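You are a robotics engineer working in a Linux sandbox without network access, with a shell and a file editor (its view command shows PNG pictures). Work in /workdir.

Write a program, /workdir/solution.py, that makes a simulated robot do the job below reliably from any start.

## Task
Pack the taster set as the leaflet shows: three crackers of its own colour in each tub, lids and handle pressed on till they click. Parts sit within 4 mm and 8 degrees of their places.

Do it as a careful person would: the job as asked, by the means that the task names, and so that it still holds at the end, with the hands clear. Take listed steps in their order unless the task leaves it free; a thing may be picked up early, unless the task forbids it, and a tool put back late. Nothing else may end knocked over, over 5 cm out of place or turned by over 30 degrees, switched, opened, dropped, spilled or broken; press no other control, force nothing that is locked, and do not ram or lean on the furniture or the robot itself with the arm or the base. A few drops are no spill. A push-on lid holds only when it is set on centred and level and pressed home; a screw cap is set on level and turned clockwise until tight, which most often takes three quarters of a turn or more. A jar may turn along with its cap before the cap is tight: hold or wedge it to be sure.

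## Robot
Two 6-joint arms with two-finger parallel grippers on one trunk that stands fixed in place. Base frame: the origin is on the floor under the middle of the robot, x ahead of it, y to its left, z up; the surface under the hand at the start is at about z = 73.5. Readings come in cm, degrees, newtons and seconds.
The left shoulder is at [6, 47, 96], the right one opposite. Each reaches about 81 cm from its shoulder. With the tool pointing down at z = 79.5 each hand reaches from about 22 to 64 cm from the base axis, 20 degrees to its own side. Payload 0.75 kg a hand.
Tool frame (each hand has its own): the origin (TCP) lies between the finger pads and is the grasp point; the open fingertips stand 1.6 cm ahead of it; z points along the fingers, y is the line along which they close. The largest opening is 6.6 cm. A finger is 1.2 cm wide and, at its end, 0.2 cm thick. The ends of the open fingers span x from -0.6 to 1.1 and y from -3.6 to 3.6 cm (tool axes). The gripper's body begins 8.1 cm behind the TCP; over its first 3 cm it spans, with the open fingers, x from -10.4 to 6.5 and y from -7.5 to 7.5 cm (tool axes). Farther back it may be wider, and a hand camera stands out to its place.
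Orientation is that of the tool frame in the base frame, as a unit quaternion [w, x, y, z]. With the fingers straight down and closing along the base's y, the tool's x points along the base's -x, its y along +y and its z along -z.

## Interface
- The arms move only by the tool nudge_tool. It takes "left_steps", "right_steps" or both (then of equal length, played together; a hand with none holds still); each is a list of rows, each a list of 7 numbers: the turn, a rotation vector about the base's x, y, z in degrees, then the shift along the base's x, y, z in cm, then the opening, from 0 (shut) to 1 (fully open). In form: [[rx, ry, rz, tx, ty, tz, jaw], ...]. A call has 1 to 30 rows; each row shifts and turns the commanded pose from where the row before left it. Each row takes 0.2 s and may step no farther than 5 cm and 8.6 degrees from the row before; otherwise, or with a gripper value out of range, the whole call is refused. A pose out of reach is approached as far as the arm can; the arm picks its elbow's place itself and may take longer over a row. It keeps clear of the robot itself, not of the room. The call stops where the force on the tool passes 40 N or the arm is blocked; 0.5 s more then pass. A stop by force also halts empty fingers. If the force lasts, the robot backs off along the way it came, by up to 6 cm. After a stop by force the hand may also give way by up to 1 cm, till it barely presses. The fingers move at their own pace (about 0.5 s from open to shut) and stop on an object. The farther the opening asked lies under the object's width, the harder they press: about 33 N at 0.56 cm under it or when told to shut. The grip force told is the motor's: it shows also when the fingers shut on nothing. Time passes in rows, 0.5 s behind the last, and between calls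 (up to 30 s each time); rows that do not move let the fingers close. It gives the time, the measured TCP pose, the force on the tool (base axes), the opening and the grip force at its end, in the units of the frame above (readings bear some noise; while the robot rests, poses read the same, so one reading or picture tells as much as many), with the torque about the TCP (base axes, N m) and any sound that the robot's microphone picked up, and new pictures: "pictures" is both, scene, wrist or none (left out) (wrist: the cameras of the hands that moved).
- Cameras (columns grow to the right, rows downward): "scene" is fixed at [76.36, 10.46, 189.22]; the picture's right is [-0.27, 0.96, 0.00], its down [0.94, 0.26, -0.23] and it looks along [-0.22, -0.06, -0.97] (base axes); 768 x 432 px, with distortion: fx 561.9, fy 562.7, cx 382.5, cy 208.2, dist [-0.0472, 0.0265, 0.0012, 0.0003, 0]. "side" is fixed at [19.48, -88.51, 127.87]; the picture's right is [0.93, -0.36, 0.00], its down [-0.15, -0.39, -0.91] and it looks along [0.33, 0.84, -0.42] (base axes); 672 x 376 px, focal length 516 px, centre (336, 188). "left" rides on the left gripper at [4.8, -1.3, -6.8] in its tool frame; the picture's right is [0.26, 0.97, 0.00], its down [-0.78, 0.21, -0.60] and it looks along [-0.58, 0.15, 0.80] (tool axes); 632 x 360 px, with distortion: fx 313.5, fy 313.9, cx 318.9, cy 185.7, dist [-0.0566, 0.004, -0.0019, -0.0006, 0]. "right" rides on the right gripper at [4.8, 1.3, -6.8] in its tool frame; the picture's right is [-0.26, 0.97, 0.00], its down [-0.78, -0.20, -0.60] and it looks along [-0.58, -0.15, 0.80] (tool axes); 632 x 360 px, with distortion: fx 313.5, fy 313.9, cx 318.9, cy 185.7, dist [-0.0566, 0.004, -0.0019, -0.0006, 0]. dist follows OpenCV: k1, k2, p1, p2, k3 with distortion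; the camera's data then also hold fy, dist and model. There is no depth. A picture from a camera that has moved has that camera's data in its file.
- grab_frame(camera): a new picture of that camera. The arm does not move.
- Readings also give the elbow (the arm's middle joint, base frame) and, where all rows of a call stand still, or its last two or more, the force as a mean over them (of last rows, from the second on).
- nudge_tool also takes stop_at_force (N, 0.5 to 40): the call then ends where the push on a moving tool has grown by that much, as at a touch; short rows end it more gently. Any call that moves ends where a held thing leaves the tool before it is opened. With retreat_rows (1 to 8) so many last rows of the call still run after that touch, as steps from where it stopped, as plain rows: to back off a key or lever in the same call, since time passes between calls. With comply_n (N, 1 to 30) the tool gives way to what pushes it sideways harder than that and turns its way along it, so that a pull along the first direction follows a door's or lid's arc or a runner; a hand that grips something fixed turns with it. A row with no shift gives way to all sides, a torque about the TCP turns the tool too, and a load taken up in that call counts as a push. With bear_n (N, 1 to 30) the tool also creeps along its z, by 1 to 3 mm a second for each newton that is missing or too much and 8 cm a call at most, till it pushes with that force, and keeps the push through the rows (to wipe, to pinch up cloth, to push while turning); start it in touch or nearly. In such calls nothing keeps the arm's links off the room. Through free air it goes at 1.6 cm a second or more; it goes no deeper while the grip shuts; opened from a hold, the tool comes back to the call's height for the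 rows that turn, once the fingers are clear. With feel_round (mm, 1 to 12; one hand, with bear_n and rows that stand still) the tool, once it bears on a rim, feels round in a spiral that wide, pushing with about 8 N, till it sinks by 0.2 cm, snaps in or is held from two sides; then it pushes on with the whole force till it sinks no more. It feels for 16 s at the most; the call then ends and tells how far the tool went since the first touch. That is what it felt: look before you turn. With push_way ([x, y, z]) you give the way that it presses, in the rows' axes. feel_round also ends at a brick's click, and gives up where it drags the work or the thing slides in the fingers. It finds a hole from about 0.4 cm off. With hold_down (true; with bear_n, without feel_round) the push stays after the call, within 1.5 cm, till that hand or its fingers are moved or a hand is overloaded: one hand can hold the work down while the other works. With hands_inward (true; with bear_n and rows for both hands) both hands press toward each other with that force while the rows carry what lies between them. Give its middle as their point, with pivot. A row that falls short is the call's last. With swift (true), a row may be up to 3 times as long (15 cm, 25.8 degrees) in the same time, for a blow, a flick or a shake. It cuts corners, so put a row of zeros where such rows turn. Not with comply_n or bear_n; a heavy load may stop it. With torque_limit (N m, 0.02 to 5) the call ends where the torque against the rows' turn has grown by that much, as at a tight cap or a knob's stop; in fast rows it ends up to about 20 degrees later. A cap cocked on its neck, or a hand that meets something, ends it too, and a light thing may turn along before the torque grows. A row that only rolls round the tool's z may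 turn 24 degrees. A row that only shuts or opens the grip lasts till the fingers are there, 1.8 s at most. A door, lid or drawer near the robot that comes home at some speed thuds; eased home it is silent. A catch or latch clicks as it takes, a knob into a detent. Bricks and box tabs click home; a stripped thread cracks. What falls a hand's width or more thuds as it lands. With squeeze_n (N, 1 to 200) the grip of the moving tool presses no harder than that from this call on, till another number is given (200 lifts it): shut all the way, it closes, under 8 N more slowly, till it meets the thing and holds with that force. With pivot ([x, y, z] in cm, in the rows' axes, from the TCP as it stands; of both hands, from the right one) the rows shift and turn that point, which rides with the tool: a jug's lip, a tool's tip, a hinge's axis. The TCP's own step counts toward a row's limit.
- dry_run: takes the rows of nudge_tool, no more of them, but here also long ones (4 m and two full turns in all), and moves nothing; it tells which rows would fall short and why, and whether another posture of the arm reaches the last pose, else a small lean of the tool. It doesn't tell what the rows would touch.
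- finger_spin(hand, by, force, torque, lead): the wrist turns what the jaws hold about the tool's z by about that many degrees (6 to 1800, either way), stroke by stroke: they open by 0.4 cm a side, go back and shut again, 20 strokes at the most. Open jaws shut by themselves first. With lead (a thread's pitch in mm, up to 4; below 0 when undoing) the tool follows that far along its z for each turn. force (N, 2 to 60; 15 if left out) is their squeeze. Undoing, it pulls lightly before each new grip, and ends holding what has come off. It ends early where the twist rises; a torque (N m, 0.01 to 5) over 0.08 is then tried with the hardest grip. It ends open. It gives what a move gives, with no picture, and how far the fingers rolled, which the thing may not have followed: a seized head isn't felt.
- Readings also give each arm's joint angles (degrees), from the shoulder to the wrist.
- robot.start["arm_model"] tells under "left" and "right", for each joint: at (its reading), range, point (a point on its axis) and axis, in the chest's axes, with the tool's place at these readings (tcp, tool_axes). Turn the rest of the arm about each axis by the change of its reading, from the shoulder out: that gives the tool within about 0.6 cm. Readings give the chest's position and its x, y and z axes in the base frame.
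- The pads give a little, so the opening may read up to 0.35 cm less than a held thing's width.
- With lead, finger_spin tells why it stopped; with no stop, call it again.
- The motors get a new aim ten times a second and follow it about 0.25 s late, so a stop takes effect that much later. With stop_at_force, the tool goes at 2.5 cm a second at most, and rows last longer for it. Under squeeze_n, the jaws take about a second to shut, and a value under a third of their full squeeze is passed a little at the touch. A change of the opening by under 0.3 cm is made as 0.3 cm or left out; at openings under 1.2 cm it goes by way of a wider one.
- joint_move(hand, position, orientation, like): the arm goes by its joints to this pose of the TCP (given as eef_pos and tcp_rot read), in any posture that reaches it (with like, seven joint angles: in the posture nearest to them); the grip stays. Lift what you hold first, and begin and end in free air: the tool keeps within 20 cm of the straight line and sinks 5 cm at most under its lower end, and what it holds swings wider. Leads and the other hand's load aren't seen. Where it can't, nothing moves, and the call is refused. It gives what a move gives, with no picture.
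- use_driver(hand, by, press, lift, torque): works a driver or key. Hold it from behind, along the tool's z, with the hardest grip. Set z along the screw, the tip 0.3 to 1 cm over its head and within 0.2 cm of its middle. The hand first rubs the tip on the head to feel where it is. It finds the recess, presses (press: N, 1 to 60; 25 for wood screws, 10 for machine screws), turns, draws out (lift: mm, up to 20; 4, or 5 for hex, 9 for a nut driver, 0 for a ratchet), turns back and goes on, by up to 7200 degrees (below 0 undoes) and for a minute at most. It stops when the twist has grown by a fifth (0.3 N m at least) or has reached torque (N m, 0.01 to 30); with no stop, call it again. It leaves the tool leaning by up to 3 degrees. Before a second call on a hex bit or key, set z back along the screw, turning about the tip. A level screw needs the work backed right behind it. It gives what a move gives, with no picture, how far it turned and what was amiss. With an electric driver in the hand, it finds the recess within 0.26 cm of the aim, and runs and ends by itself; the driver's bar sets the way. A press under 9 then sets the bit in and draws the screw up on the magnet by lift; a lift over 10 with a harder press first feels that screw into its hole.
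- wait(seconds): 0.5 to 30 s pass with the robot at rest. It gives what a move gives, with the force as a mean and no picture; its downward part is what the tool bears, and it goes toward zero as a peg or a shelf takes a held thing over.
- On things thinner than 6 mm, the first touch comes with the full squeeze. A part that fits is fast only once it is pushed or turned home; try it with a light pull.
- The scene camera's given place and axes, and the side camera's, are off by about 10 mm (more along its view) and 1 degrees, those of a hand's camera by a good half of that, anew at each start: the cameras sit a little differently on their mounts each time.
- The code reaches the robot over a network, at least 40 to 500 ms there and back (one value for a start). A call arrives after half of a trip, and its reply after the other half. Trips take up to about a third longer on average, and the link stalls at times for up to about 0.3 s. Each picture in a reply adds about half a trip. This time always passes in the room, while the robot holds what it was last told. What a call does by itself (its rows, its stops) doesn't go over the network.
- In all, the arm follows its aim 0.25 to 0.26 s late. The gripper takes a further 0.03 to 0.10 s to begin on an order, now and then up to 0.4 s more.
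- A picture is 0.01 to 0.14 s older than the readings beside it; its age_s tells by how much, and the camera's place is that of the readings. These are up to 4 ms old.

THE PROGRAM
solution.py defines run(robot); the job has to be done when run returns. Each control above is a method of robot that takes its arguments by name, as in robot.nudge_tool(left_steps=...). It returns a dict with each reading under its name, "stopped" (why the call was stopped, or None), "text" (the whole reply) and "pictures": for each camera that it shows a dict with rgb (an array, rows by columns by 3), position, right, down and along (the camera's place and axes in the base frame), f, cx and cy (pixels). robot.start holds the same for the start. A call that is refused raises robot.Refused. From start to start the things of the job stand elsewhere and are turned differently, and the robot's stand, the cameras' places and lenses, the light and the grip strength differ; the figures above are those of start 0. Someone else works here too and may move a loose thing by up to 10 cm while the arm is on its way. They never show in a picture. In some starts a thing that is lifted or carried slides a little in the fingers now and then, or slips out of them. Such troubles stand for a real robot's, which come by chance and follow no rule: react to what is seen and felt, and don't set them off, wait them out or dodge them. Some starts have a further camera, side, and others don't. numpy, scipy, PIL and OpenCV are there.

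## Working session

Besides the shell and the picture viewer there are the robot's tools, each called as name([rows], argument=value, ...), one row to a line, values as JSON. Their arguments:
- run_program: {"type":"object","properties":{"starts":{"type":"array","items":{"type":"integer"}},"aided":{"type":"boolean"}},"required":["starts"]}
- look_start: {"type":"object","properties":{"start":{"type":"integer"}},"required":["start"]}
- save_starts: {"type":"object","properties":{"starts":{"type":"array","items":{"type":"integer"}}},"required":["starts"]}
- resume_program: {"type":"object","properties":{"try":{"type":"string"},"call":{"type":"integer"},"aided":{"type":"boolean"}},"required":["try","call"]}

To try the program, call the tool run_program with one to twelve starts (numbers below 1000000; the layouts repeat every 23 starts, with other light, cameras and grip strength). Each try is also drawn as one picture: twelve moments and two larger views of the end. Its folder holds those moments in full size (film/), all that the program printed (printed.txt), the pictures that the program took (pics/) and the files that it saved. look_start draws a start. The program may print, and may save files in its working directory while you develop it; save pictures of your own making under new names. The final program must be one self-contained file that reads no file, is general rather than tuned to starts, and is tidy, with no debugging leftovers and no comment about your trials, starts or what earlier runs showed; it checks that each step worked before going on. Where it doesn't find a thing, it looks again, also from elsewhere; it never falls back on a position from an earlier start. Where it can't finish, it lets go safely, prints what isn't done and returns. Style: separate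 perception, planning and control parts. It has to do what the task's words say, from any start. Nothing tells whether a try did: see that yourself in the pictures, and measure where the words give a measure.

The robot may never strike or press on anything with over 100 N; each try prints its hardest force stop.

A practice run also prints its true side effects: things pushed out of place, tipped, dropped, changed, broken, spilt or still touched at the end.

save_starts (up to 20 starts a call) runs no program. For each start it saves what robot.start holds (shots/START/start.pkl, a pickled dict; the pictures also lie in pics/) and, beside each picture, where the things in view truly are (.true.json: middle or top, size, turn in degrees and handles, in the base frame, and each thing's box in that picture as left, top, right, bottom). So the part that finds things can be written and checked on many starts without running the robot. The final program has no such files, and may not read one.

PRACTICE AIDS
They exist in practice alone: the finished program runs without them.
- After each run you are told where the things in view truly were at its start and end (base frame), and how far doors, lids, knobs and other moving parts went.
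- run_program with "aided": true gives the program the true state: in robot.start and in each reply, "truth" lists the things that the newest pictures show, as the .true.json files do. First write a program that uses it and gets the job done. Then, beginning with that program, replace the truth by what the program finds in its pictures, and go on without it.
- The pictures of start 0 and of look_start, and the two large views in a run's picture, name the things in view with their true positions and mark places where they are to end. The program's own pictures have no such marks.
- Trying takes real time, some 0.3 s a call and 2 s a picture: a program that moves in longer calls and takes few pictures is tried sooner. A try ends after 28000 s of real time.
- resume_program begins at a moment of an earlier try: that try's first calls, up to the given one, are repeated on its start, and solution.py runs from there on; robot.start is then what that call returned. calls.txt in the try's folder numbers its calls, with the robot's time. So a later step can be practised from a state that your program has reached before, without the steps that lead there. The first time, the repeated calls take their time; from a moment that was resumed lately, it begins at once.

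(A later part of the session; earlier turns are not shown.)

View /workdir/runs/021_start1/film.png

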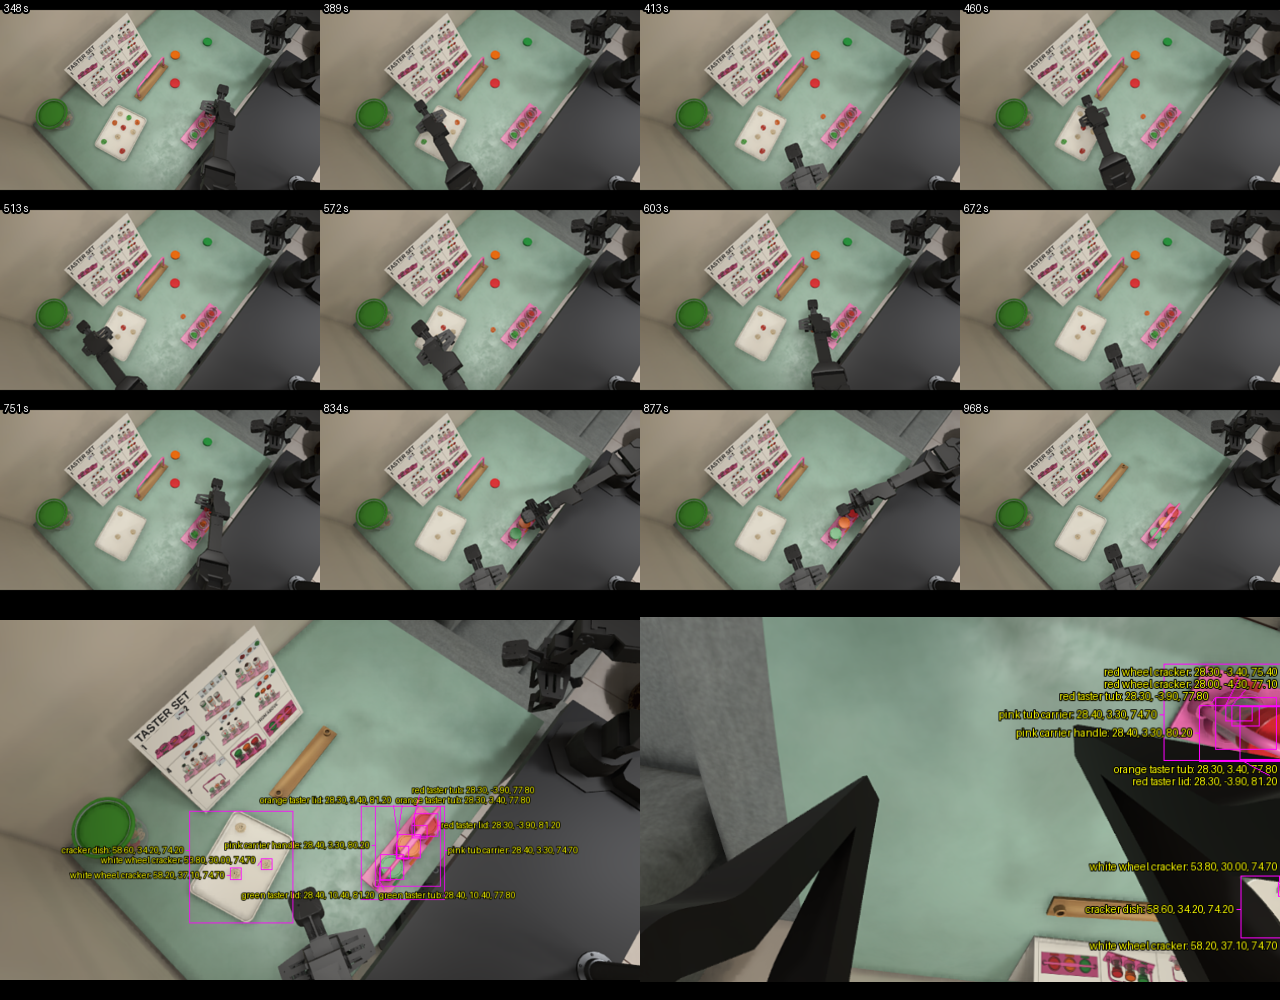

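run_program(starts=[2,3,4,5,6,7], aided=true)

```text
start 2: the program ran to its end; ended at 318 s after 146 calls; force stops 0; side effects: none; picture: runs/022_start2/film.png
truly, at the start (base frame, cm): pink tub carrier middle [56.3, 2.2, 74.7], turned -90.0 degrees; green taster tub middle [57.0, -27.7, 77.1], turned 166.0 degrees; green wheel cracker middle [51.9, 37.4, 74.7], turned -131.0 degrees; green wheel cracker middle [58.1, 26.0, 74.7], turned 141.0 degrees; green wheel cracker middle [62.5, 43.4, 74.7], turned -87.0 degrees; orange taster tub middle [38.5, -12.7, 77.1], turned 55.0 degrees; orange wheel cracker middle [52.7, 26.0, 74.7], turned -95.0 degrees; orange wheel cracker middle [57.1, 43.1, 74.7], turned 88.0 degrees; orange wheel cracker middle [63.2, 32.2, 74.7], turned 71.0 degrees; red taster tub middle [45.0, 5.6, 77.1], turned -104.0 degrees; red wheel cracker middle [51.5, 42.5, 74.7], turned 85.0 degrees; red wheel cracker middle [57.7, 32.1, 74.7], turned -13.0 degrees; red wheel cracker middle [62.7, 37.5, 74.7], turned 174.0 degrees; green taster lid middle [59.4, -36.5, 74.1], turned -2.0 degrees; orange taster lid middle [57.2, -19.0, 74.1], turned -131.0 degrees; red taster lid middle [39.0, -22.8, 74.1], turned -151.0 degrees
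truly, at the end (base frame, cm): pink tub carrier middle [30.6, 3.7, 74.7], turned -102.0 degrees; green taster tub middle [32.1, 10.7, 77.8], turned -150.0 degrees; green wheel cracker middle [51.9, 37.4, 74.7], turned -131.0 degrees; green wheel cracker middle [58.1, 26.0, 74.7], turned 141.0 degrees; green wheel cracker middle [62.5, 43.4, 74.7], turned -87.0 degrees; orange taster tub middle [30.4, 2.6, 78.2], turned 3.0 degrees; orange wheel cracker middle [52.7, 26.0, 74.7], turned -95.0 degrees; orange wheel cracker middle [57.1, 43.1, 74.7], turned 88.0 degrees; orange wheel cracker middle [63.2, 32.2, 74.7], turned 71.0 degrees; red taster tub middle [29.0, -4.8, 78.1], turned -138.0 degrees; red wheel cracker middle [51.5, 42.5, 74.7], turned 85.0 degrees; red wheel cracker middle [57.7, 32.1, 74.7], turned -13.0 degrees; red wheel cracker middle [62.7, 37.5, 74.7], turned 174.0 degrees; green taster lid middle [59.4, -36.5, 74.1], turned -2.0 degrees; orange taster lid middle [57.2, -19.0, 74.1], turned -131.0 degrees; red taster lid middle [39.0, -22.8, 74.1], turned -151.0 degrees
0.02 -0.14 -0.15  0.34 -0.58] (69 0.96) Terr [ 0.09 -0.05 -0.14] tilt 0
[86]   arrive 2 [-0.04 -0.07  0.02] [ 0.15  0.27 -0.08]
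[87]   let go red tub [29.5  -4.48 74.75] F [1.9, -5.0, 9.0] w 4.63
[89] !! MOVED pink tub carrier [30.8, 3.2, 74.7] -102.0 [30.6, 3.7, 74.7] -102.0 0
[89]   seated red tub [-0.31  0.16 -0.01  0.02  0.09  0.  ] False (16 0.10) Terr [0.01 1.05 0.99] tilt 52
[89] Packing the red tub: the red tub is not in its socket.
[107]   carrier [0.2  0.18 0.02 0.18 0.68 0.53] (186 0.77) Terr [0.   0.08 0.02] tilt 0
[107] stock red tub ([95.3, 66.3], 78.8); green cracker ([52.0, 37.6], 0.2); orange cracker ([63.3, 32.4], 0.2); red cracker ([57.8, 32.3], 0.2); green cracker ([62.6, 43.5], 0.1); orange cracker ([57.2, 43.3], 0.2); red cracker ([51.6, 42.6], 0.1); green cracker ([58.3, 26.2], 0.3); orange cracker ([52.8, 26.0], 0.1); red cracker ([62.8, 37.6], 0.2); green lid ([59.2, -36.6], 0.2); orange lid ([57.3, -19.1], 0.1); red lid ([38.8, -22.9], 0.2) stand (array([65.6,  4. ]), 84)
[107] Packing the red tub: there is no way to move the red tub.
[125]   carrier [ 0.22  0.15  0.01  0.15  0.63 -0.04] (189 0.78) Terr [0.02 0.05 0.01] tilt 0
[125] stock red tub ([95.7, 66.9], 97.0); green cracker ([51.9, 37.5], 0.1); orange cracker ([63.2, 32.3], 0.1); red cracker ([62.8, 37.6], 0.1); green cracker ([58.2, 26.2], 0.2); orange cracker ([57.2, 43.2], 0.2); red cracker ([57.8, 32.3], 0.2); green cracker ([62.6, 43.4], 0.1); orange cracker ([52.8, 26.0], 0.1); red cracker ([51.6, 42.6], 0.1); green lid ([59.2, -36.6], 0.2); orange lid ([57.3, -19.1], 0.1); red lid ([38.8, -22.9], 0.2) stand (array([65.6,  4. ]), 84)
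[125] Packing the red tub: there is no way to move the red tub.
[143]   carrier [0.16 0.18 0.02 0.07 0.84 0.06] (187 0.78) Terr [-0.04  0.08  0.02] tilt 0
[143] stock red tub None; green cracker ([52.0, 37.5], 0.1); orange cracker ([63.3, 32.3], 0.2); red cracker ([62.8, 37.6], 0.1); green cracker ([62.5, 43.5], 0.1); orange cracker ([57.2, 43.2], 0.2); red cracker ([51.6, 42.6], 0.1); green cracker ([58.0, 26.1], 0.1); orange cracker ([52.7, 26.0], 0.0); red cracker ([57.8, 32.3], 0.2); green lid ([59.2, -36.6], 0.3); orange lid ([57.2, -19.1], 0.1); red lid ([38.8, -23.0], 0.3) stand (array([65.6,  4. ]), 84)
[143] Packing the red tub: the red tub is not to be seen.
[143] NOT DONE the red tub could not be packed
[145]   IN [('gtu', [0.1, 0.0, 4.3], 0), ('otu', [1.1, 0.0, 4.7], 81), ('rtu', [1.4, 0.2, 4.6], 52)]
[146] real s 358 cpu 28

start 3: the program ran to its end; ended at 348 s after 134 calls; force stops 0; side effects: none; picture: runs/022_start3/film.png
truly, at the start (base frame, cm): pink tub carrier middle [45.4, 13.1, 74.7], turned 174.0 degrees; green taster tub middle [43.7, -32.6, 77.1], turned 169.0 degrees; green wheel cracker middle [43.3, 36.8, 74.7], turned -114.0 degrees; green wheel cracker middle [52.6, 27.7, 74.7], turned 159.0 degrees; green wheel cracker middle [51.6, 45.6, 74.7], turned -69.0 degrees; orange taster tub middle [49.3, 1.6, 77.1], turned -83.0 degrees; orange wheel cracker middle [47.5, 26.1, 74.7], turned -78.0 degrees; orange wheel cracker middle [46.6, 43.8, 74.7], turned 105.0 degrees; orange wheel cracker middle [55.6, 35.1, 74.7], turned 89.0 degrees; red taster tub middle [56.2, -9.1, 77.1], turned 132.0 degrees; red wheel cracker middle [41.4, 41.5, 74.7], turned 102.0 degrees; red wheel cracker middle [50.4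, 33.4, 74.7], turned 4.0 degrees; red wheel cracker middle [53.6, 40.1, 74.7], turned -169.0 degrees; green taster lid middle [47.1, -41.7, 74.1], turned -176.0 degrees; orange taster lid middle [54.2, -21.9, 74.1], turned 34.0 degrees; red taster lid middle [59.7, -32.1, 74.1], turned 144.0 degrees
truly, at the end (base frame, cm): pink tub carrier middle [28.9, 3.3, 74.7], turned 90.0 degrees; green taster tub middle [43.7, -32.6, 77.1], turned 169.0 degrees; green wheel cracker middle [43.3, 36.8, 74.7], turned -114.0 degrees; green wheel cracker middle [52.6, 27.7, 74.7], turned 159.0 degrees; green wheel cracker middle [51.6, 45.6, 74.7], turned -69.0 degrees; orange taster tub middle [29.1, 1.8, 78.1], turned -135.0 degrees; orange wheel cracker middle [47.5, 26.1, 74.7], turned -78.0 degrees; orange wheel cracker middle [46.6, 43.8, 74.7], turned 105.0 degrees; orange wheel cracker middle [55.6, 35.1, 74.7], turned 89.0 degrees; red taster tub middle [28.7, 10.5, 77.8], turned 156.0 degrees; red wheel cracker middle [41.4, 41.5, 74.7], turned 102.0 degrees; red wheel cracker middle [50.4, 33.4, 74.7], turned 4.0 degrees; red wheel cracker middle [53.6, 40.1, 74.7], turned -169.0 degrees; green taster lid middle [47.1, -41.7, 74.1], turned -176.0 degrees; orange taster lid middle [54.2, -21.9, 74.1], turned 34.0 degrees; red taster lid middle [59.7, -32.1, 74.1], turned 144.0 degrees
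.02] (101 0.96) Terr [-0.22 -0.14  0.1 ] tilt 0
[74]   arrive 3 [-0.01  0.07  0.06] [-0.16 -0.03  0.11]
[75]   let go orange tub [28.85  2.51 75.  ] F [0.2, -2.4, 9.8] w 4.66
[77]   seated orange tub [-0.01 -0.49  0.01  0.25  0.27  0.  ] False (16 0.09) Terr [-0.44  0.87  1.01] tilt 61
[77] Packing the orange tub: the orange tub is not in its socket.
[95]   carrier [ 0.18  0.32 -0.01  0.3   0.59  0.12] (236 0.87) Terr [-0.32 -0.18 -0.01] tilt 0
[95] stock green tub ([43.3, -32.9], 0.5); orange tub None; green cracker ([52.5, 27.6], 0.1); orange cracker ([47.4, 25.9], 0.2); red cracker ([50.3, 33.2], 0.3); green cracker ([51.6, 45.4], 0.2); orange cracker ([46.6, 43.6], 0.2); red cracker ([53.6, 39.9], 0.2); green cracker ([43.2, 36.7], 0.2); orange cracker ([55.5, 35.0], 0.1); red cracker ([41.4, 41.4], 0.1); green lid ([46.4, -42.0], 0.7); orange lid ([53.8, -22.3], 0.6); red lid ([59.1, -32.6], 0.7) stand (array([66.4,  1.6]), 84)
[95] Packing the orange tub: the orange tub is not to be seen.
[113]   carrier [ 0.16  0.3  -0.01  0.36  0.65  0.  ] (229 0.85) Terr [-0.34 -0.2  -0.01] tilt 0
[113] stock green tub ([43.3, -32.9], 0.5); orange tub None; green cracker ([51.7, 45.4], 0.2); orange cracker ([46.6, 43.7], 0.1); red cracker ([50.3, 33.2], 0.2); green cracker ([52.5, 27.6], 0.2); orange cracker ([47.4, 26.0], 0.2); red cracker ([53.6, 39.9], 0.2); green cracker ([43.2, 36.7], 0.1); orange cracker ([55.6, 35.0], 0.1); red cracker ([41.4, 41.4], 0.1); green lid ([46.4, -41.9], 0.7); orange lid ([53.8, -22.3], 0.6); red lid ([59.1, -32.5], 0.7) stand (array([66.4,  1.6]), 84)
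[113] Packing the orange tub: the orange tub is not to be seen.
[131]   carrier [ 0.2   0.29 -0.02  0.23  0.58 -0.09] (233 0.86) Terr [-0.3  -0.21 -0.02] tilt 0
[131] stock green tub ([43.4, -32.9], 0.4); orange tub ([93.9, 64.9], 90.5); green cracker ([52.6, 27.6], 0.1); orange cracker ([46.6, 43.7], 0.1); red cracker ([50.3, 33.2], 0.2); green cracker ([51.7, 45.5], 0.1); orange cracker ([47.4, 25.9], 0.2); red cracker ([53.6, 39.9], 0.2); green cracker ([43.2, 36.7], 0.1); orange cracker ([55.6, 35.0], 0.1); red cracker ([41.4, 41.4], 0.1); green lid ([46.4, -41.9], 0.7); orange lid ([53.8, -22.3], 0.6); red lid ([59.2, -32.5], 0.7) stand (array([66.4,  1.6]), 84)
[131] Packing the orange tub: there is no way to move the orange tub.
[131] NOT DONE the orange tub could not be packed
[133]   IN [('otu', [-1.5, -0.2, 4.6], 61), ('rtu', [-0.0, 0.2, 4.3], 0)]
[134] real s 372 cpu 28

start 4: the program ran to its end; ended at 836 s after 388 calls; force stops 0; side effects: none; picture: runs/022_start4/film.png
truly, at the start (base frame, cm): pink tub carrier middle [48.7, 8.3, 74.7], turned 22.0 degrees; green taster tub middle [48.3, -43.8, 77.1], turned -150.0 degrees; green wheel cracker middle [42.0, 39.5, 74.7], turned -150.0 degrees; green wheel cracker middle [44.3, 26.8, 74.7], turned 123.0 degrees; green wheel cracker middle [54.0, 41.8, 74.7], turned -105.0 degrees; orange taster tub middle [56.6, -6.0, 77.1], turned -130.0 degrees; orange wheel cracker middle [39.2, 28.4, 74.7], turned -113.0 degrees; orange wheel cracker middle [48.9, 43.3, 74.7], turned 69.0 degrees; orange wheel cracker middle [51.2, 31.0, 74.7], turned 53.0 degrees; red taster tub middle [56.3, -24.1, 77.1], turned 23.0 degrees; red wheel cracker middle [43.3, 44.4, 74.7], turned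 66.0 degrees; red wheel cracker middle [45.9, 32.6, 74.7], turned -31.0 degrees; red wheel cracker middle [52.4, 36.2, 74.7], turned 156.0 degrees; green taster lid middle [61.9, -35.3, 74.1], turned 16.0 degrees; orange taster lid middle [73.9, -28.4, 74.1], turned -163.0 degrees; red taster lid middle [66.9, -17.8, 74.1], turned -145.0 degrees
truly, at the end (base frame, cm): pink tub carrier middle [28.9, 3.4, 74.7], turned -89.0 degrees; green taster tub middle [28.8, 10.5, 77.8], turned -76.0 degrees; green wheel cracker middle [28.9, 9.6, 77.5], turned 56.0 degrees; green wheel cracker middle [28.4, 10.9, 75.4], turned 0.0 degrees; green wheel cracker middle [28.8, 11.4, 77.9], turned -160.0 degrees; orange taster tub middle [28.8, 3.4, 77.8], turned -85.0 degrees; orange wheel cracker middle [29.0, 2.9, 75.4], turned -136.0 degrees; orange wheel cracker middle [28.8, 2.5, 78.5], turned 9.0 degrees; orange wheel cracker middle [28.9, 4.0, 77.1], turned 21.0 degrees; red taster tub middle [28.9, -3.8, 77.8], turned 59.0 degrees; red wheel cracker middle [29.8, -4.5, 78.9], turned 45.0 degrees; red wheel cracker middle [28.3, -3.6, 77.1], turned -82.0 degrees; red wheel cracker middle [29.3, -3.9, 75.4], turned 55.0 degrees; green taster lid middle [28.8, 10.5, 81.2], turned 74.0 degrees; orange taster lid middle [28.8, 3.4, 81.2], turned -45.0 degrees; red taster lid middle [28.9, -3.8, 81.2], turned -85.0 degrees

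[322] CHECKPOINT red lid
[322]   plan right cost 3.8 lean 32 az -0>24
[324]   find red lid [-0.35 -0.05  0.14] (72 1.00) Terr [-0.21 -0.01  0.11] tilt 0
[327]   find red lid [-0.03 -0.01 -0.04] (71 0.99) Terr [-0.25 -0.02  0.07] tilt 0
[330]   grip 5.66 12.2 at [-0.12  0.07 -0.17 -0.09  0.23  0.11]
[331]   held [-0.03  0.02 -0.11 -0.43 -0.41  0.27] (49 0.82) Terr [-0.31 -0.28  1.31] tilt 21
[331]   seated red tub [-0.06  0.06 -0.02 -0.15 -0.43  0.  ] True (90 0.98) Terr [-0.15  0.05 -0.02] tilt 0
[334]   arrive 2 [ 0.02 -0.01 -0.02] [ 0.3   0.02 -0.15]
[336]      press [-0.04  0.02  0.15] [-2.5, -4.3, 7.9] 
[336]      press [-0.01 -0.    0.17] [0.1, 0.3, 4.0] 
[336]   let go red lid [28.7  -3.73 80.77] F [0.1, 0.3, 4.0] w 5.66
[344]      press [ 0.02 -0.07  0.07] [0.4, 0.9, 11.8] 
[344]      press [ 0.05 -0.14 -0.05] [-1.9, -4.4, 15.7] snap
[344]      press [ 0.02 -0.12 -0.02] [-0.3, -1.5, 3.7] 
[345]   IN [('rtu', [-0.0, -0.1, 4.3], 0), ('rcr', [0.7, 0.8, 5.4], 83), ('rcr', [-0.2, -0.7, 3.6], 5), ('rcr', [0.1, 0.3, 1.9], 0), ('rli', [-0.0, -0.1, 7.7], 0)]
[345] CHECKPOINT pink handle
[345]   plan left cost 1.2 lean 40 az 1>-9
[348]   handle True [ 0.07 -0.    0.07 -0.   -0.    0.46] (288 0.94) T?
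[348]   plan left cost 1.4 lean 40 az 1>-9
[353]   grip 0.86 33.1 at [ 0.02  0.1  -0.06 -0.02  0.48  0.18]
[358]   handle True [ 0.11 -0.13  0.02 -0.61 -0.51  0.05] (184 0.86) T?
[363]   grip 1.5 33.0 at [-0.12  0.07 -0.17 -0.09  0.23  0.11]
[363]   let go pink handle [ 42.22 -15.66  77.08] F [3.2, -2.9, -1.4] w 0.86
[372]   handle True [ 0.01 -0.09  0.05  0.15 -0.31  0.03] (328 0.71) T?
[378]   arrive 6 [ 0.07 -0.05 -0.2   0.02 -0.05 -0.2 ] [-0.   -0.02  0.11]
[382]      press [-0.01  0.16  0.12] [1.1, 1.0, 6.9] 
[382]      press [-0.01  0.18  0.08] [1.6, 2.5, 10.6] 
[382]      press [-0.05  0.11 -0.  ] [4.2, 4.3, 13.3] snap
[382]      press [-0.06  0.09  0.01] [0.1, -2.1, 1.3] 
[382]   let go pink handle [28.68  3.43 74.15] F [0.1, -2.1, 1.3] w 1.47
[384]   IN []
[384] PACKED
[387]   IN [('gtu', [0.1, 0.0, 4.3], 0), ('gcr', [1.0, 0.1, 4.0], 56), ('gcr', [-0.3, -0.4, 1.9], 180), ('gcr', [-0.8, 0.0, 4.4], 56), ('otu', [-0.0, -0.1, 4.3], 0), ('ocr', [0.5, 0.1, 1.9], 0), ('ocr', [0.9, -0.1, 5.0], 48), ('ocr', [-0.6, 0.0, 3.6], 3), ('rtu', [-0.0, -0.1, 4.3], 0), ('rcr', [0.7, 0.8, 5.4], 83), ('rcr', [-0.2, -0.7, 3.6], 5), ('rcr', [0.1, 0.3, 1.9], 0), ('gli', [0.1, 0.0, 7.7], 0), ('oli', [-0.0, -0.1, 7.7], 0), ('rli', [-0.0, -0.1, 7.7], 0)]
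[388] real s 1019 cpu 22

start 5: the program ran to its end; ended at 327 s after 154 calls; force stops 0; side effects: none; picture: runs/022_start5/film.png
truly, at the start (base frame, cm): pink tub carrier middle [41.2, -6.8, 74.7], turned -176.0 degrees; green taster tub middle [64.3, -12.2, 77.1], turned 146.0 degrees; green wheel cracker middle [50.6, 39.3, 74.7], turned -122.0 degrees; green wheel cracker middle [58.5, 29.0, 74.7], turned 151.0 degrees; green wheel cracker middle [60.1, 46.9, 74.7], turned -77.0 degrees; orange taster tub middle [52.1, -41.0, 77.1], turned 174.0 degrees; orange wheel cracker middle [53.2, 28.1, 74.7], turned -86.0 degrees; orange wheel cracker middle [54.9, 45.7, 74.7], turned 97.0 degrees; orange wheel cracker middle [62.6, 35.9, 74.7], turned 81.0 degrees; red taster tub middle [48.1, 13.7, 77.1], turned 129.0 degrees; red wheel cracker middle [49.4, 44.2, 74.7], turned 94.0 degrees; red wheel cracker middle [57.2, 34.9, 74.7], turned -4.0 degrees; red wheel cracker middle [61.3, 41.1, 74.7], turned -177.0 degrees; green taster lid middle [73.2, -22.8, 74.1], turned 39.0 degrees; orange taster lid middle [53.4, -24.4, 74.1], turned 169.0 degrees; red taster lid middle [67.7, -33.1, 74.1], turned -24.0 degrees
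truly, at the end (base frame, cm): pink tub carrier middle [29.2, 2.4, 74.7], turned -90.0 degrees; green taster tub middle [29.3, 9.6, 77.8], turned -164.0 degrees; green wheel cracker middle [50.6, 39.3, 74.7], turned -122.0 degrees; green wheel cracker middle [58.5, 29.0, 74.7], turned 151.0 degrees; green wheel cracker middle [60.1, 46.9, 74.7], turned -77.0 degrees; orange taster tub middle [29.2, 2.4, 77.8], turned 175.0 degrees; orange wheel cracker middle [53.2, 28.1, 74.7], turned -86.0 degrees; orange wheel cracker middle [54.9, 45.7, 74.7], turned 97.0 degrees; orange wheel cracker middle [62.6, 35.9, 74.7], turned 81.0 degrees; red taster tub middle [43.0, -1.3, 75.9], turned 47.0 degrees; red wheel cracker middle [49.4, 44.2, 74.7], turned 94.0 degrees; red wheel cracker middle [57.2, 34.9, 74.7], turned -4.0 degrees; red wheel cracker middle [61.3, 41.1, 74.7], turned -177.0 degrees; green taster lid middle [73.2, -22.8, 74.1], turned 39.0 degrees; orange taster lid middle [53.4, -24.4, 74.1], turned 169.0 degrees; red taster lid middle [67.7, -33.1, 74.1], turned -24.0 degrees
16] tilt 0
[80]   find red tub [ 0.    0.01 -0.01] (168 1.00) Terr [-0.56  0.33  0.15] tilt 0
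[84]   grip 4.66 10.4 at [-0.19  0.11 -0.05  0.31  0.5   0.37]
[85]   held [-0.25  0.01  0.02  0.14 -1.83 -0.03] (118 0.93) Terr [-0.52  0.29  0.08] tilt 0
[85]   carrier [ 0.05 -0.07 -0.08  0.15 -0.1  -0.29] (87 0.99) Terr [-0.49  0.3  -0.08] tilt 0
[93] Packing the red tub: the left hand does not get to its place.
[96]   let go red tub [41.84  0.37 73.22] F [1.6, -2.0, 3.9] w 4.62
[115]   carrier [-0.17 -0.    0.06  0.38  0.58  0.13] (220 0.97) Terr [-0.57  0.4   0.06] tilt 0
[115] stock red tub None; green cracker ([59.3, 47.2], 0.8); orange cracker ([54.1, 46.1], 0.9); red cracker ([56.4, 35.2], 0.8); green cracker ([49.8, 39.5], 0.9); orange cracker ([61.9, 36.2], 0.8); red cracker ([60.6, 41.4], 0.8); green cracker ([57.8, 29.3], 0.8); orange cracker ([52.6, 28.5], 0.7); red cracker ([48.6, 44.5], 0.8); green lid ([73.1, -22.5], 0.3); orange lid ([53.0, -24.1], 0.5); red lid ([67.5, -32.8], 0.4) stand (array([58.4,  8.4]), 88)
[115] Packing the red tub: the red tub is not to be seen.
[133]   carrier [-0.19  0.05  0.04  0.35  0.64 -0.01] (220 0.97) Terr [-0.59  0.45  0.04] tilt 0
[133] stock red tub ([95.6, 67.5], 85.7); green cracker ([59.3, 47.2], 0.9); orange cracker ([54.0, 46.1], 0.9); red cracker ([48.5, 44.5], 0.9); green cracker ([49.7, 39.5], 0.9); orange cracker ([61.9, 36.2], 0.8); red cracker ([60.5, 41.4], 0.8); green cracker ([57.8, 29.3], 0.8); orange cracker ([52.6, 28.6], 0.7); red cracker ([56.4, 35.2], 0.9); green lid ([73.0, -22.5], 0.4); orange lid ([53.0, -24.1], 0.5); red lid ([67.5, -32.8], 0.4) stand (array([58.4,  8.4]), 92)
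[133] Packing the red tub: there is no way to move the red tub.
[151]   carrier [-0.2   0.03  0.04  0.33  0.53  0.03] (224 0.98) Terr [-0.6   0.43  0.04] tilt 0
[151] stock red tub None; green cracker ([59.3, 47.2], 0.9); orange cracker ([54.0, 46.1], 1.0); red cracker ([48.5, 44.5], 1.0); green cracker ([49.7, 39.5], 0.9); orange cracker ([61.8, 36.3], 0.8); red cracker ([60.5, 41.4], 0.8); green cracker ([57.8, 29.3], 0.8); orange cracker ([52.6, 28.6], 0.7); red cracker ([56.4, 35.3], 0.9); green lid ([73.1, -22.5], 0.3); orange lid ([53.1, -24.1], 0.5); red lid ([67.5, -32.8], 0.4) stand (array([58. ,  8.4]), 92)
[151] Packing the red tub: the red tub is not to be seen.
[151] NOT DONE the red tub could not be packed
[153]   IN [('gtu', [0.0, 0.1, 4.3], 0), ('otu', [0.0, 0.0, 4.3], 0)]
[154] real s 378 cpu 29

start 6: the program ran to its end; ended at 706 s after 377 calls; force stops 0; side effects: none; picture: runs/022_start6/film.png
truly, at the start (base frame, cm): pink tub carrier middle [55.1, 8.9, 74.7], turned -87.0 degrees; green taster tub middle [62.5, -23.9, 77.1], turned 62.0 degrees; green wheel cracker middle [49.4, 42.0, 74.7], turned -141.0 degrees; green wheel cracker middle [53.6, 29.8, 74.7], turned 131.0 degrees; green wheel cracker middle [60.9, 46.1, 74.7], turned -97.0 degrees; orange taster tub middle [74.1, -38.9, 77.1], turned 146.0 degrees; orange wheel cracker middle [48.3, 30.6, 74.7], turned -105.0 degrees; orange wheel cracker middle [55.7, 46.7, 74.7], turned 78.0 degrees; orange wheel cracker middle [59.7, 34.9, 74.7], turned 61.0 degrees; red taster tub middle [48.4, -12.8, 77.1], turned -56.0 degrees; red wheel cracker middle [50.0, 47.1, 74.7], turned 75.0 degrees; red wheel cracker middle [54.2, 35.8, 74.7], turned -23.0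 degrees; red wheel cracker middle [60.2, 40.2, 74.7], turned 164.0 degrees; green taster lid middle [63.7, -39.0, 74.1], turned 14.0 degrees; orange taster lid middle [41.8, 7.9, 74.1], turned 36.0 degrees; red taster lid middle [34.9, -27.7, 74.1], turned -167.0 degrees
truly, at the end (base frame, cm): pink tub carrier middle [29.0, 2.8, 74.7], turned -90.0 degrees; green taster tub middle [28.9, 10.1, 77.8], turned 107.0 degrees; green wheel cracker middle [29.0, 10.6, 75.4], turned -138.0 degrees; green wheel cracker middle [29.5, 10.7, 78.5], turned 163.0 degrees; orange taster tub middle [29.0, 2.9, 77.8], turned -117.0 degrees; orange wheel cracker middle [29.8, 3.2, 78.5], turned 8.0 degrees; red taster tub middle [29.0, -4.5, 77.8], turned -44.0 degrees; green taster lid middle [28.9, 10.1, 81.2], turned 75.0 degrees; orange taster lid middle [29.0, 2.9, 81.2], turned 21.0 degrees; red taster lid middle [29.1, -4.5, 81.2], turned -140.0 degrees; pink carrier handle middle [29.0, 2.8, 80.2], turned -90.0 degrees; white wheel cracker middle [48.5, 36.1, 74.7], turned 37.0 degrees; cracker dish middle [54.5, 38.4, 74.2], turned -97.0 degrees; white wheel cracker middle [55.1, 41.2, 74.7], turned 58.0 degrees; white wheel cracker middle [58.8, 29.4, 74.7], turned 58.0 degrees
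  0.04] tilt 0
[319]   grip 5.74 12.3 at [-0.11  0.01 -0.05 -0.08  0.14  0.34]
[320]   held [ 0.02  0.02  0.04  0.03 -2.39 -0.01] (47 0.81) Terr [-0.2  -0.02  0.01] tilt 0
[320]   seated red tub [ 0.12 -0.08 -0.02  0.3  -0.12 -0.  ] True (57 0.98) Terr [-0.14  0.08 -0.02] tilt 0
[323]   arrive 2 [-0.02 -0.02 -0.01] [-0.02 -0.01 -0.  ]
[325]      press [-0.01 -0.05  0.07] [-2.8, -3.2, 11.3] 
[325]      press [-0.   -0.04  0.07] [-1.4, -2.5, 5.5] 
[325]   let go red lid [28.94 -4.39 80.67] F [-1.4, -2.5, 5.5] w 5.74
[335]      press [-0.04 -0.21  0.09] [0.5, -0.5, 11.6] 
[335]      press [-0.02 -0.19  0.07] [-3.7, -6.7, 16.1] 
[335]      press [-0.   -0.17  0.04] [3.2, 5.7, 22.8] 
[335]      press [-0.04 -0.25  0.03] [-5.2, -11.0, 25.7] 
[335]      press [-0.02 -0.2  -0.07] [-2.2, -3.9, 31.7] snap
[335]      press [-0.07 -0.22 -0.02] [1.0, 1.8, 4.0] 
[336]   IN [('rtu', [0.1, 0.1, 4.3], 0), ('rcr', [-0.0, -0.5, 3.6], 4), ('rcr', [0.5, 0.3, 1.9], 0), ('rcr', [0.2, 0.9, 5.0], 47), ('rli', [0.1, 0.1, 7.7], 0)]
[336] CHECKPOINT pink handle
[336]   plan left cost 0.2 lean 35 az 6>-1
[339]   handle True [ 0.5   0.22 -0.15 -0.    0.   -1.16] (251 0.84) T?
[339]   plan left cost 0.2 lean 35 az 5>-1
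[344]   arrive 4 [-0.08  0.05 -0.1 ] [-0.14 -0.21 -0.1 ]
[346]   grip 0.85 32.8 at [ 0.03 -0.11  0.05 -0.28  0.2  -0.32]
[351]   handle True [-0.08  0.2  -0.25  0.36 -0.61 -0.34] (160 0.84) T?
[355]   grip 1.48 32.9 at [-0.11  0.01 -0.05 -0.08  0.14  0.34]
[355]   let go pink handle [ 41.96 -12.13  77.54] F [-1.4, 0.7, 1.4] w 0.85
[364]   handle True [ 0.08 -0.04 -0.15  0.17  0.41  0.65] (399 0.76) T?
[367]   arrive 3 [-0.03  0.03 -0.04  0.05  0.03  0.05] [ 0.21  0.15 -0.2 ]
[371]      press [-0.02  0.07  0.24] [1.4, 1.8, 6.5] 
[371]      press [0.   0.09 0.14] [-1.2, 0.6, 9.9] 
[371]      press [-0.05  0.12  0.03] [0.6, 0.5, 13.9] snap
[371]      press [-0.09  0.09  0.04] [-4.8, -7.1, 1.9] 
[371]   let go pink handle [28.82  2.99 74.21] F [-4.8, -7.1, 1.9] w 1.48
[373]   IN []
[373] PACKED
[376]   IN [('gtu', [-0.1, -0.1, 4.3], 0), ('gcr', [-0.6, 0.0, 1.9], 0), ('gcr', [0.4, -0.4, 3.6], 173), ('gcr', [-0.7, 0.5, 5.0], 44), ('otu', [-0.1, 0.0, 4.3], 0), ('ocr', [-0.5, 0.3, 1.9], 0), ('ocr', [-0.4, 0.8, 5.0], 48), ('ocr', [0.2, -0.6, 3.6], 2), ('rtu', [0.1, 0.0, 4.3], 0), ('rcr', [-0.0, -0.5, 3.6], 4), ('rcr', [0.5, 0.3, 1.9], 0), ('rcr', [0.2, 0.9, 5.0], 47), ('gli', [-0.1, -0.1, 7.7], 0), ('oli', [-0.1, 0.0, 7.7], 0), ('rli', [0.1, 0.1, 7.7], 0)]
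[377] real s 864 cpu 24

start 7: the program ran to its end; ended at 1073 s after 530 calls; force stops 0; side effects: none; picture: runs/022_start7/film.png
truly, at the start (base frame, cm): pink tub carrier middle [58.0, -0.4, 74.7], turned -90.0 degrees; green taster tub middle [38.3, -26.1, 77.1], turned -18.0 degrees; green wheel cracker middle [51.1, 41.7, 74.7], turned -162.0 degrees; green wheel cracker middle [50.7, 28.8, 74.7], turned 111.0 degrees; green wheel cracker middle [63.3, 41.4, 74.7], turned -117.0 degrees; orange taster tub middle [57.6, -19.1, 77.1], turned 8.0 degrees; orange wheel cracker middle [46.0, 31.5, 74.7], turned -126.0 degrees; orange wheel cracker middle [58.6, 43.9, 74.7], turned 57.0 degrees; orange wheel cracker middle [58.2, 31.4, 74.7], turned 41.0 degrees; red taster tub middle [44.8, -1.9, 77.1], turned -71.0 degrees; red wheel cracker middle [53.4, 46.3, 74.7], turned 54.0 degrees; red wheel cracker middle [53.4, 34.2, 74.7], turned -44.0 degrees; red wheel cracker middle [60.5, 36.3, 74.7], turned 143.0 degrees; green taster lid middle [38.0, -15.1, 74.1], turned 120.0 degrees; orange taster lid middle [55.6, -46.6, 74.1], turned 37.0 degrees; red taster lid middle [58.7, -29.3, 74.1], turned 137.0 degrees
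truly, at the end (base frame, cm): pink tub carrier middle [29.0, 2.8, 74.7], turned -91.0 degrees; green taster tub middle [29.0, 10.1, 77.8], turned 44.0 degrees; green wheel cracker middle [28.8, 10.5, 75.4], turned 121.0 degrees; green wheel cracker middle [29.5, 9.7, 77.1], turned -17.0 degrees; green wheel cracker middle [28.3, 10.6, 78.5], turned -140.0 degrees; orange taster tub middle [29.0, 2.8, 77.8], turned 45.0 degrees; orange wheel cracker middle [28.3, 2.6, 75.8], turned -149.0 degrees; orange wheel cracker middle [28.1, 2.6, 78.3], turned -129.0 degrees; orange wheel cracker middle [30.0, 3.0, 77.0], turned -82.0 degrees; red taster tub middle [28.8, -4.4, 77.8], turned -46.0 degrees; red wheel cracker middle [27.9, -4.0, 77.6], turned 69.0 degrees; red wheel cracker middle [28.3, -4.3, 75.4], turned -41.0 degrees; red wheel cracker middle [29.8, -4.5, 77.3], turned 84.0 degrees; green taster lid middle [29.0, 10.1, 81.2], turned 155.0 degrees; orange taster lid middle [29.0, 2.8, 81.2], turned 100.0 degrees; red taster lid middle [28.8, -4.4, 81.2], turned 179.0 degrees
4 0.04] tilt 0
[470]   grip 5.67 12.7 at [-0.24 -0.09 -0.33 -0.14  0.54 -0.07]
[471]   held [-0.06  0.01  0.01 -0.38 -0.68  0.02] (57 0.98) Terr [-0.04  0.16  0.15] tilt 1
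[471]   seated red tub [-0.16  0.09  0.01  0.25  0.04 -0.  ] True (98 1.00) Terr [0.03 0.24 0.01] tilt 0
[474]   arrive 2 [-0.01 -0.02  0.01] [ 0.06 -0.13  0.12]
[476]      press [-0.01 -0.05  0.11] [-5.1, -8.1, 11.2] 
[476]      press [ 0.01 -0.02  0.13] [-2.4, -5.4, 5.1] 
[476]   let go red lid [28.84 -4.01 80.76] F [-2.4, -5.4, 5.1] w 5.67
[484]      press [-0.02 -0.11  0.11] [-1.3, -1.4, 8.9] 
[484]      press [ 0.02 -0.12  0.09] [0.4, 0.7, 14.2] 
[484]      press [ 0.03 -0.14  0.03] [2.6, 4.7, 20.8] snap
[484]      press [-0.05 -0.24  0.02] [-0.2, -2.0, 2.3] 
[485]   IN [('rtu', [0.1, -0.2, 4.3], 0), ('rcr', [-0.3, -1.1, 4.1], 90), ('rcr', [-0.0, -0.7, 1.9], 0), ('rcr', [0.2, 0.9, 3.8], 87), ('rli', [0.1, -0.2, 7.7], 0)]
[485] CHECKPOINT pink handle
[485]   plan left cost 0.5 lean 35 az -0>-11
[488]   handle True [ 0.47  0.06 -0.11 -0.    0.   -0.88] (237 0.92) T?
[488]   plan left cost 0.5 lean 40 az 9>2
[493]   arrive 4 [ 0.08 -0.04  0.16] [-0.28 -0.43  0.18]
[495]   grip 0.85 33.2 at [ 0.18  0.03 -0.02  0.05 -0.37 -0.27]
[500]   handle True [-0.14  0.06 -0.22  0.09 -0.24 -0.43] (174 0.85) T?
[505]   grip 1.48 33.3 at [-0.24 -0.09 -0.33 -0.14  0.54 -0.07]
[505]   let go pink handle [ 41.86 -15.93  77.59] F [2.0, -3.0, 0.3] w 0.85
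[514]   handle True [0.09 0.03 0.14 0.31 0.34 0.24] (324 0.68) T?
[518]   arrive 4 [ 0.01 -0.02 -0.03  0.06 -0.02 -0.02] [ 0.02  0.14 -0.14]
[524]      press [0.03 0.09 0.23] [1.0, -0.1, 7.2] 
[524]      press [0.01 0.11 0.17] [2.1, 4.6, 11.5] 
[524]      press [-0.01  0.11  0.16] [0.7, 2.6, 14.8] 
[524]      press [-0.05  0.04  0.15] [-3.1, -3.8, 18.2] 
[524]      press [-0.06  0.07  0.06] [1.7, 6.5, 21.3] snap
[524]      press [-0.05  0.04  0.05] [2.1, 4.1, 2.2] 
[524]   let go pink handle [28.93  3.16 74.2 ] F [2.1, 4.1, 2.2] w 1.48
[526]   IN []
[526] PACKED
[529]   IN [('gtu', [-0.1, -0.1, 4.3], 0), ('gcr', [-0.5, -0.3, 1.9], 0), ('gcr', [0.3, 0.4, 3.6], 177), ('gcr', [-0.6, -0.8, 5.0], 48), ('otu', [-0.0, 0.0, 4.3], 0), ('ocr', [0.2, -0.7, 2.3], 40), ('ocr', [0.2, -0.9, 4.8], 120), ('ocr', [-0.2, 1.0, 3.5], 91), ('rtu', [-0.0, -0.1, 4.3], 0), ('rcr', [-0.4, -1.0, 4.1], 90), ('rcr', [-0.1, -0.6, 1.9], 0), ('rcr', [0.1, 0.9, 3.8], 87), ('gli', [-0.1, -0.1, 7.7], 0), ('oli', [-0.0, 0.0, 7.7], 0), ('rli', [-0.0, -0.1, 7.7], 0)]
[530] real s 1280 cpu 38
```

```bash
cd /workdir; for s in 2 3 5; do echo "== $s"; sed -n '/CHECKPOINT .* tub/,$p' runs/022_start$s/printed.txt | grep -v stock | cut -c1-200 | head -45; done; for s in 4 6 7; do echo "== $s"; grep -E '!!|Packing|None|False' runs/022_start$s/printed.txt | cut -c1-200; done
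```

```text
== 2
[45] CHECKPOINT green tub
[45]   plan right cost 1.0 lean 24 az -0>0
[46]   find green tub [-0.04 -0.06  0.14] (173 0.98) Terr [-0.08 -0.11 -0.02] tilt 0
[49]   find green tub [-0.02 -0.01  0.02] (171 0.99) Terr [-0.1  -0.12 -0.  ] tilt 0
[52]   grip 4.72 9.6 at [ 0.06  0.05 -0.07 -0.07 -0.11 -0.13]
[53]   held [-0.15 -0.01  0.08 -0.06 -0.96  0.02] (116 0.90) Terr [-0.21 -0.63  0.88] tilt 12
[53]   carrier [ 0.01 -0.    0.07  0.29  0.02  0.03] (72 0.96) Terr [0.06 0.03 0.07] tilt 0
[57]   arrive 3 [0.03 0.01 0.05] [-0.02  0.03 -0.08]
[58]   let go green tub [32.42 10.37 74.36] F [-0.2, 0.3, 5.9] w 4.72
[60]   seated green tub [ 0.09  0.05  0.16  0.39 -0.1  -0.  ] True (172 0.99) Terr [0.15 0.15 0.16] tilt 0
[60]   IN [('gtu', [0.1, 0.0, 4.3], 0)]
[60] CHECKPOINT orange tub
[60]   plan right cost 0.1 lean 4 az -0>0
[61]   find orange tub [-0.16 -0.    0.12] (166 0.98) Terr [-0.06 -0.1  -0.  ] tilt 0
[63]   find orange tub [-0.    0.02  0.01] (161 0.99) Terr [-0.06 -0.08  0.01] tilt 0
[67]   grip 4.72 9.9 at [-0.08 -0.08 -0.08 -0.46  0.33 -0.02]
[68]   held [-0.16  0.01  0.   -0.38 -1.34  0.02] (118 0.96) Terr [-0.01  0.05  0.08] tilt 0
[68]   carrier [-0.02 -0.05  0.09  0.03 -0.1   0.07] (83 0.94) Terr [ 0.04 -0.02  0.09] tilt 0
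[72]   arrive 3 [-0.    0.06  0.04] [-0.16  0.08  0.08]
[73]   let go orange tub [30.89  3.24 74.31] F [-3.9, -6.5, 7.3] w 4.7
[75]   seated orange tub [ 0.1   0.09  0.08  0.4  -0.17 -0.  ] True (153 0.94) Terr [0.05 0.07 0.08] tilt 0
[75]   IN [('otu', [-0.0, 0.1, 4.3], 0)]
[75] CHECKPOINT red tub
[75]   plan left cost 0.1 lean 8 az -0>0
[77]   find red tub [-0.16 -0.05  0.09] (167 0.99) Terr [0.   0.06 0.05] tilt 0
[79]   find red tub [-0.01  0.02  0.02] (160 0.99) Terr [-0.01  0.09  0.07] tilt 0
[82]   grip 4.7 9.7 at [-0.04  0.2   0.03  0.48  0.27  0.19]
[83]   held [-0.13 -0.04  0.05  0.55 -0.95 -0.08] (118 0.95) Terr [0.01 0.12 0.15] tilt 1
[83]   carrier [ 0.04 -0.02 -0.14 -0.15  0.34 -0.58] (69 0.96) Terr [ 0.09 -0.05 -0.14] tilt 0
[86]   arrive 2 [-0.04 -0.07  0.02] [ 0.15  0.27 -0.08]
[87]   let go red tub [29.5  -4.48 74.75] F [1.9, -5.0, 9.0] w 4.63
[89] !! MOVED pink tub carrier [30.8, 3.2, 74.7] -102.0 [30.6, 3.7, 74.7] -102.0 0
[89]   seated red tub [-0.31  0.16 -0.01  0.02  0.09  0.  ] False (16 0.10) Terr [0.01 1.05 0.99] tilt 52
[89] Packing the red tub: the red tub is not in its socket.
[107]   carrier [0.2  0.18 0.02 0.18 0.68 0.53] (186 0.77) Terr [0.   0.08 0.02] tilt 0
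[107] Packing the red tub: there is no way to move the red tub.
[125]   carrier [ 0.22  0.15  0.01  0.15  0.63 -0.04] (189 0.78) Terr [0.02 0.05 0.01] tilt 0
[125] Packing the red tub: there is no way to move the red tub.
[143]   carrier [0.16 0.18 0.02 0.07 0.84 0.06] (187 0.78) Terr [-0.04  0.08  0.02] tilt 0
[143] Packing the red tub: the red tub is not to be seen.
[143] NOT DONE the red tub could not be packed
[145]   IN [('gtu', [0.1, 0.0, 4.3], 0), ('otu', [1.1, 0.0, 4.7], 81), ('rtu', [1.4, 0.2, 4.6], 52)]
[146] real s 358 cpu 28
== 3
[45] CHECKPOINT red tub
[45]   plan right cost 1.0 lean 24 az 0>12
[46]   find red tub [-0.26 -0.13  0.06] (164 0.93) Terr [-0.25 -0.25 -0.1 ] tilt 0
[49]   find red tub [ 0.   -0.02  0.03] (168 0.97) Terr [-0.25 -0.27 -0.08] tilt 0
[52]   grip 4.74 9.8 at [-0.13 -0.02  0.06 -0.01 -0.12  0.17]
[53]   held [-0.15 -0.02  0.03 -0.16 -1.12  0.06] (117 0.87) Terr [-0.3  -0.78  0.61] tilt 12
[53]   carrier [-0.    0.    0.06  0.41  0.18 -0.03] (68 0.89) Terr [-0.23 -0.16  0.06] tilt 0
[58]   arrive 4 [-0.06  0.   -0.1 ] [ 0.19 -0.27 -0.13]
[59]   let go red tub [28.56 10.49 74.42] F [1.2, 3.2, 6.0] w 4.74
[61]   seated red tub [-0.07  0.06  0.18  0.56  0.01  0.  ] True (172 0.99) Terr [-0.09 -0.07  0.18] tilt 0
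[61]   IN [('rtu', [-0.0, 0.2, 4.3], 0)]
[61] CHECKPOINT orange tub
[61]   plan left cost 1.1 lean 20 az 0>-12
[63]   find orange tub [-0.29 -0.13  0.26] (172 0.97) Terr [-0.19 -0.2   0.18] tilt 0
[66]   find orange tub [ 0.    0.02 -0.03] (170 0.99) Terr [-0.19 -0.19  0.15] tilt 0
[69]   grip 4.7 9.5 at [-0.07 -0.05  0.01  0.18  0.08 -0.07]
[70]   held [-0.37  0.03  0.12  0.08 -2.6  -0.04] (125 0.95) Terr [-0.27  0.16  0.45] tilt 6
[70]   carrier [ 0.01  0.02  0.1   0.03  0.53 -0.02] (101 0.96) Terr [-0.22 -0.14  0.1 ] tilt 0
[74]   arrive 3 [-0.01  0.07  0.06] [-0.16 -0.03  0.11]
[75]   let go orange tub [28.85  2.51 75.  ] F [0.2, -2.4, 9.8] w 4.66
[77]   seated orange tub [-0.01 -0.49  0.01  0.25  0.27  0.  ] False (16 0.09) Terr [-0.44  0.87  1.01] tilt 61
[77] Packing the orange tub: the orange tub is not in its socket.
[95]   carrier [ 0.18  0.32 -0.01  0.3   0.59  0.12] (236 0.87) Terr [-0.32 -0.18 -0.01] tilt 0
[95] Packing the orange tub: the orange tub is not to be seen.
[113]   carrier [ 0.16  0.3  -0.01  0.36  0.65  0.  ] (229 0.85) Terr [-0.34 -0.2  -0.01] tilt 0
[113] Packing the orange tub: the orange tub is not to be seen.
[131]   carrier [ 0.2   0.29 -0.02  0.23  0.58 -0.09] (233 0.86) Terr [-0.3  -0.21 -0.02] tilt 0
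[131] Packing the orange tub: there is no way to move the orange tub.
[131] NOT DONE the orange tub could not be packed
[133]   IN [('otu', [-1.5, -0.2, 4.6], 61), ('rtu', [-0.0, 0.2, 4.3], 0)]
[134] real s 372 cpu 28
== 5
[44] CHECKPOINT green tub
[44]   plan right cost 2.8 lean 32 az 0>12
[46]   find green tub [-0.09  0.2   0.08] (158 0.89) Terr [-0.32  0.45  0.05] tilt 0
[49]   find green tub [-0.09 -0.06  0.07] (151 0.85) Terr [-0.4   0.39  0.12] tilt 0
[52]   grip 4.71 10.3 at [ 0.04  0.15 -0.11 -0.32 -0.02 -0.37]
[53]   held [-0.16  0.02  0.13 -0.49 -0.63  0.31] (48 0.33) Terr [-0.8  -0.75  1.28] tilt 21
[53]   carrier [-0.06  0.    0.01  0.04  0.3  -0.  ] (93 0.92) Terr [-0.6   0.38  0.01] tilt 0
[58]   arrive 4 [0.02 0.04 0.  ] [-0.16 -0.01 -0.  ]
[59]   let go green tub [28.78 10.13 74.35] F [0.8, 2.4, 5.7] w 4.71
[61]   seated green tub [ 0.13  0.02  0.12  0.25  0.06 -0.  ] True (171 0.97) Terr [-0.49  0.43  0.12] tilt 0
[61]   IN [('gtu', [0.0, 0.1, 4.3], 0)]
[61] CHECKPOINT orange tub
[61]   plan right cost 0.0 lean 4 az -0>0
[62]   find orange tub [-0.    0.25  0.14] (169 0.99) Terr [-0.41  0.35  0.09] tilt 0
[65]   find orange tub [-0.02  0.   -0.01] (164 0.99) Terr [-0.43  0.35  0.09] tilt 0
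[69]   grip 4.69 10.0 at [ 0.01  0.06 -0.09 -0.36  0.24 -0.08]
[70]   held [-0.17 -0.01  0.06 -0.34 -1.26  0.02] (123 0.98) Terr [-0.46  0.46  0.07] tilt 0
[70]   carrier [ 0.06 -0.01  0.07  0.28  0.16  0.2 ] (147 0.92) Terr [-0.53  0.37  0.07] tilt 0
[73]   arrive 2 [-0.01  0.07  0.09] [-0.17 -0.02 -0.18]
[74]   let go orange tub [28.6   2.75 74.35] F [2.7, 3.6, 3.2] w 4.69
[76]   seated orange tub [-0.02 -0.05  0.04  0.4  -0.25 -0.  ] True (153 0.93) Terr [-0.45  0.41  0.04] tilt 0
[76]   IN [('otu', [0.1, -0.1, 4.3], 0)]
[76] CHECKPOINT red tub
[76]   plan left cost 0.1 lean 8 az 0>0
[78]   find red tub [-0.09  0.03  0.1 ] (169 0.99) Terr [-0.57  0.32  0.16] tilt 0
[80]   find red tub [ 0.    0.01 -0.01] (168 1.00) Terr [-0.56  0.33  0.15] tilt 0
[84]   grip 4.66 10.4 at [-0.19  0.11 -0.05  0.31  0.5   0.37]
[85]   held [-0.25  0.01  0.02  0.14 -1.83 -0.03] (118 0.93) Terr [-0.52  0.29  0.08] tilt 0
[85]   carrier [ 0.05 -0.07 -0.08  0.15 -0.1  -0.29] (87 0.99) Terr [-0.49  0.3  -0.08] tilt 0
[93] Packing the red tub: the left hand does not get to its place.
[96]   let go red tub [41.84  0.37 73.22] F [1.6, -2.0, 3.9] w 4.62
[115]   carrier [-0.17 -0.    0.06  0.38  0.58  0.13] (220 0.97) Terr [-0.57  0.4   0.06] tilt 0
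[115] Packing the red tub: the red tub is not to be seen.
[133]   carrier [-0.19  0.05  0.04  0.35  0.64 -0.01] (220 0.97) Terr [-0.59  0.45  0.04] tilt 0
[133] Packing the red tub: there is no way to move the red tub.
[151]   carrier [-0.2   0.03  0.04  0.33  0.53  0.03] (224 0.98) Terr [-0.6   0.43  0.04] tilt 0
[151] Packing the red tub: the red tub is not to be seen.
[151] NOT DONE the red tub could not be packed
[153]   IN [('gtu', [0.0, 0.1, 4.3], 0), ('otu', [0.0, 0.0, 4.3], 0)]
[154] real s 378 cpu 29
== 4
== 6
== 7
[247] Packing the green cracker: the left hand does not get to its place.
[323] Packing the red cracker: the left hand does not get to its place.
[415] Packing the orange lid: the right hand does not get to its place.
```

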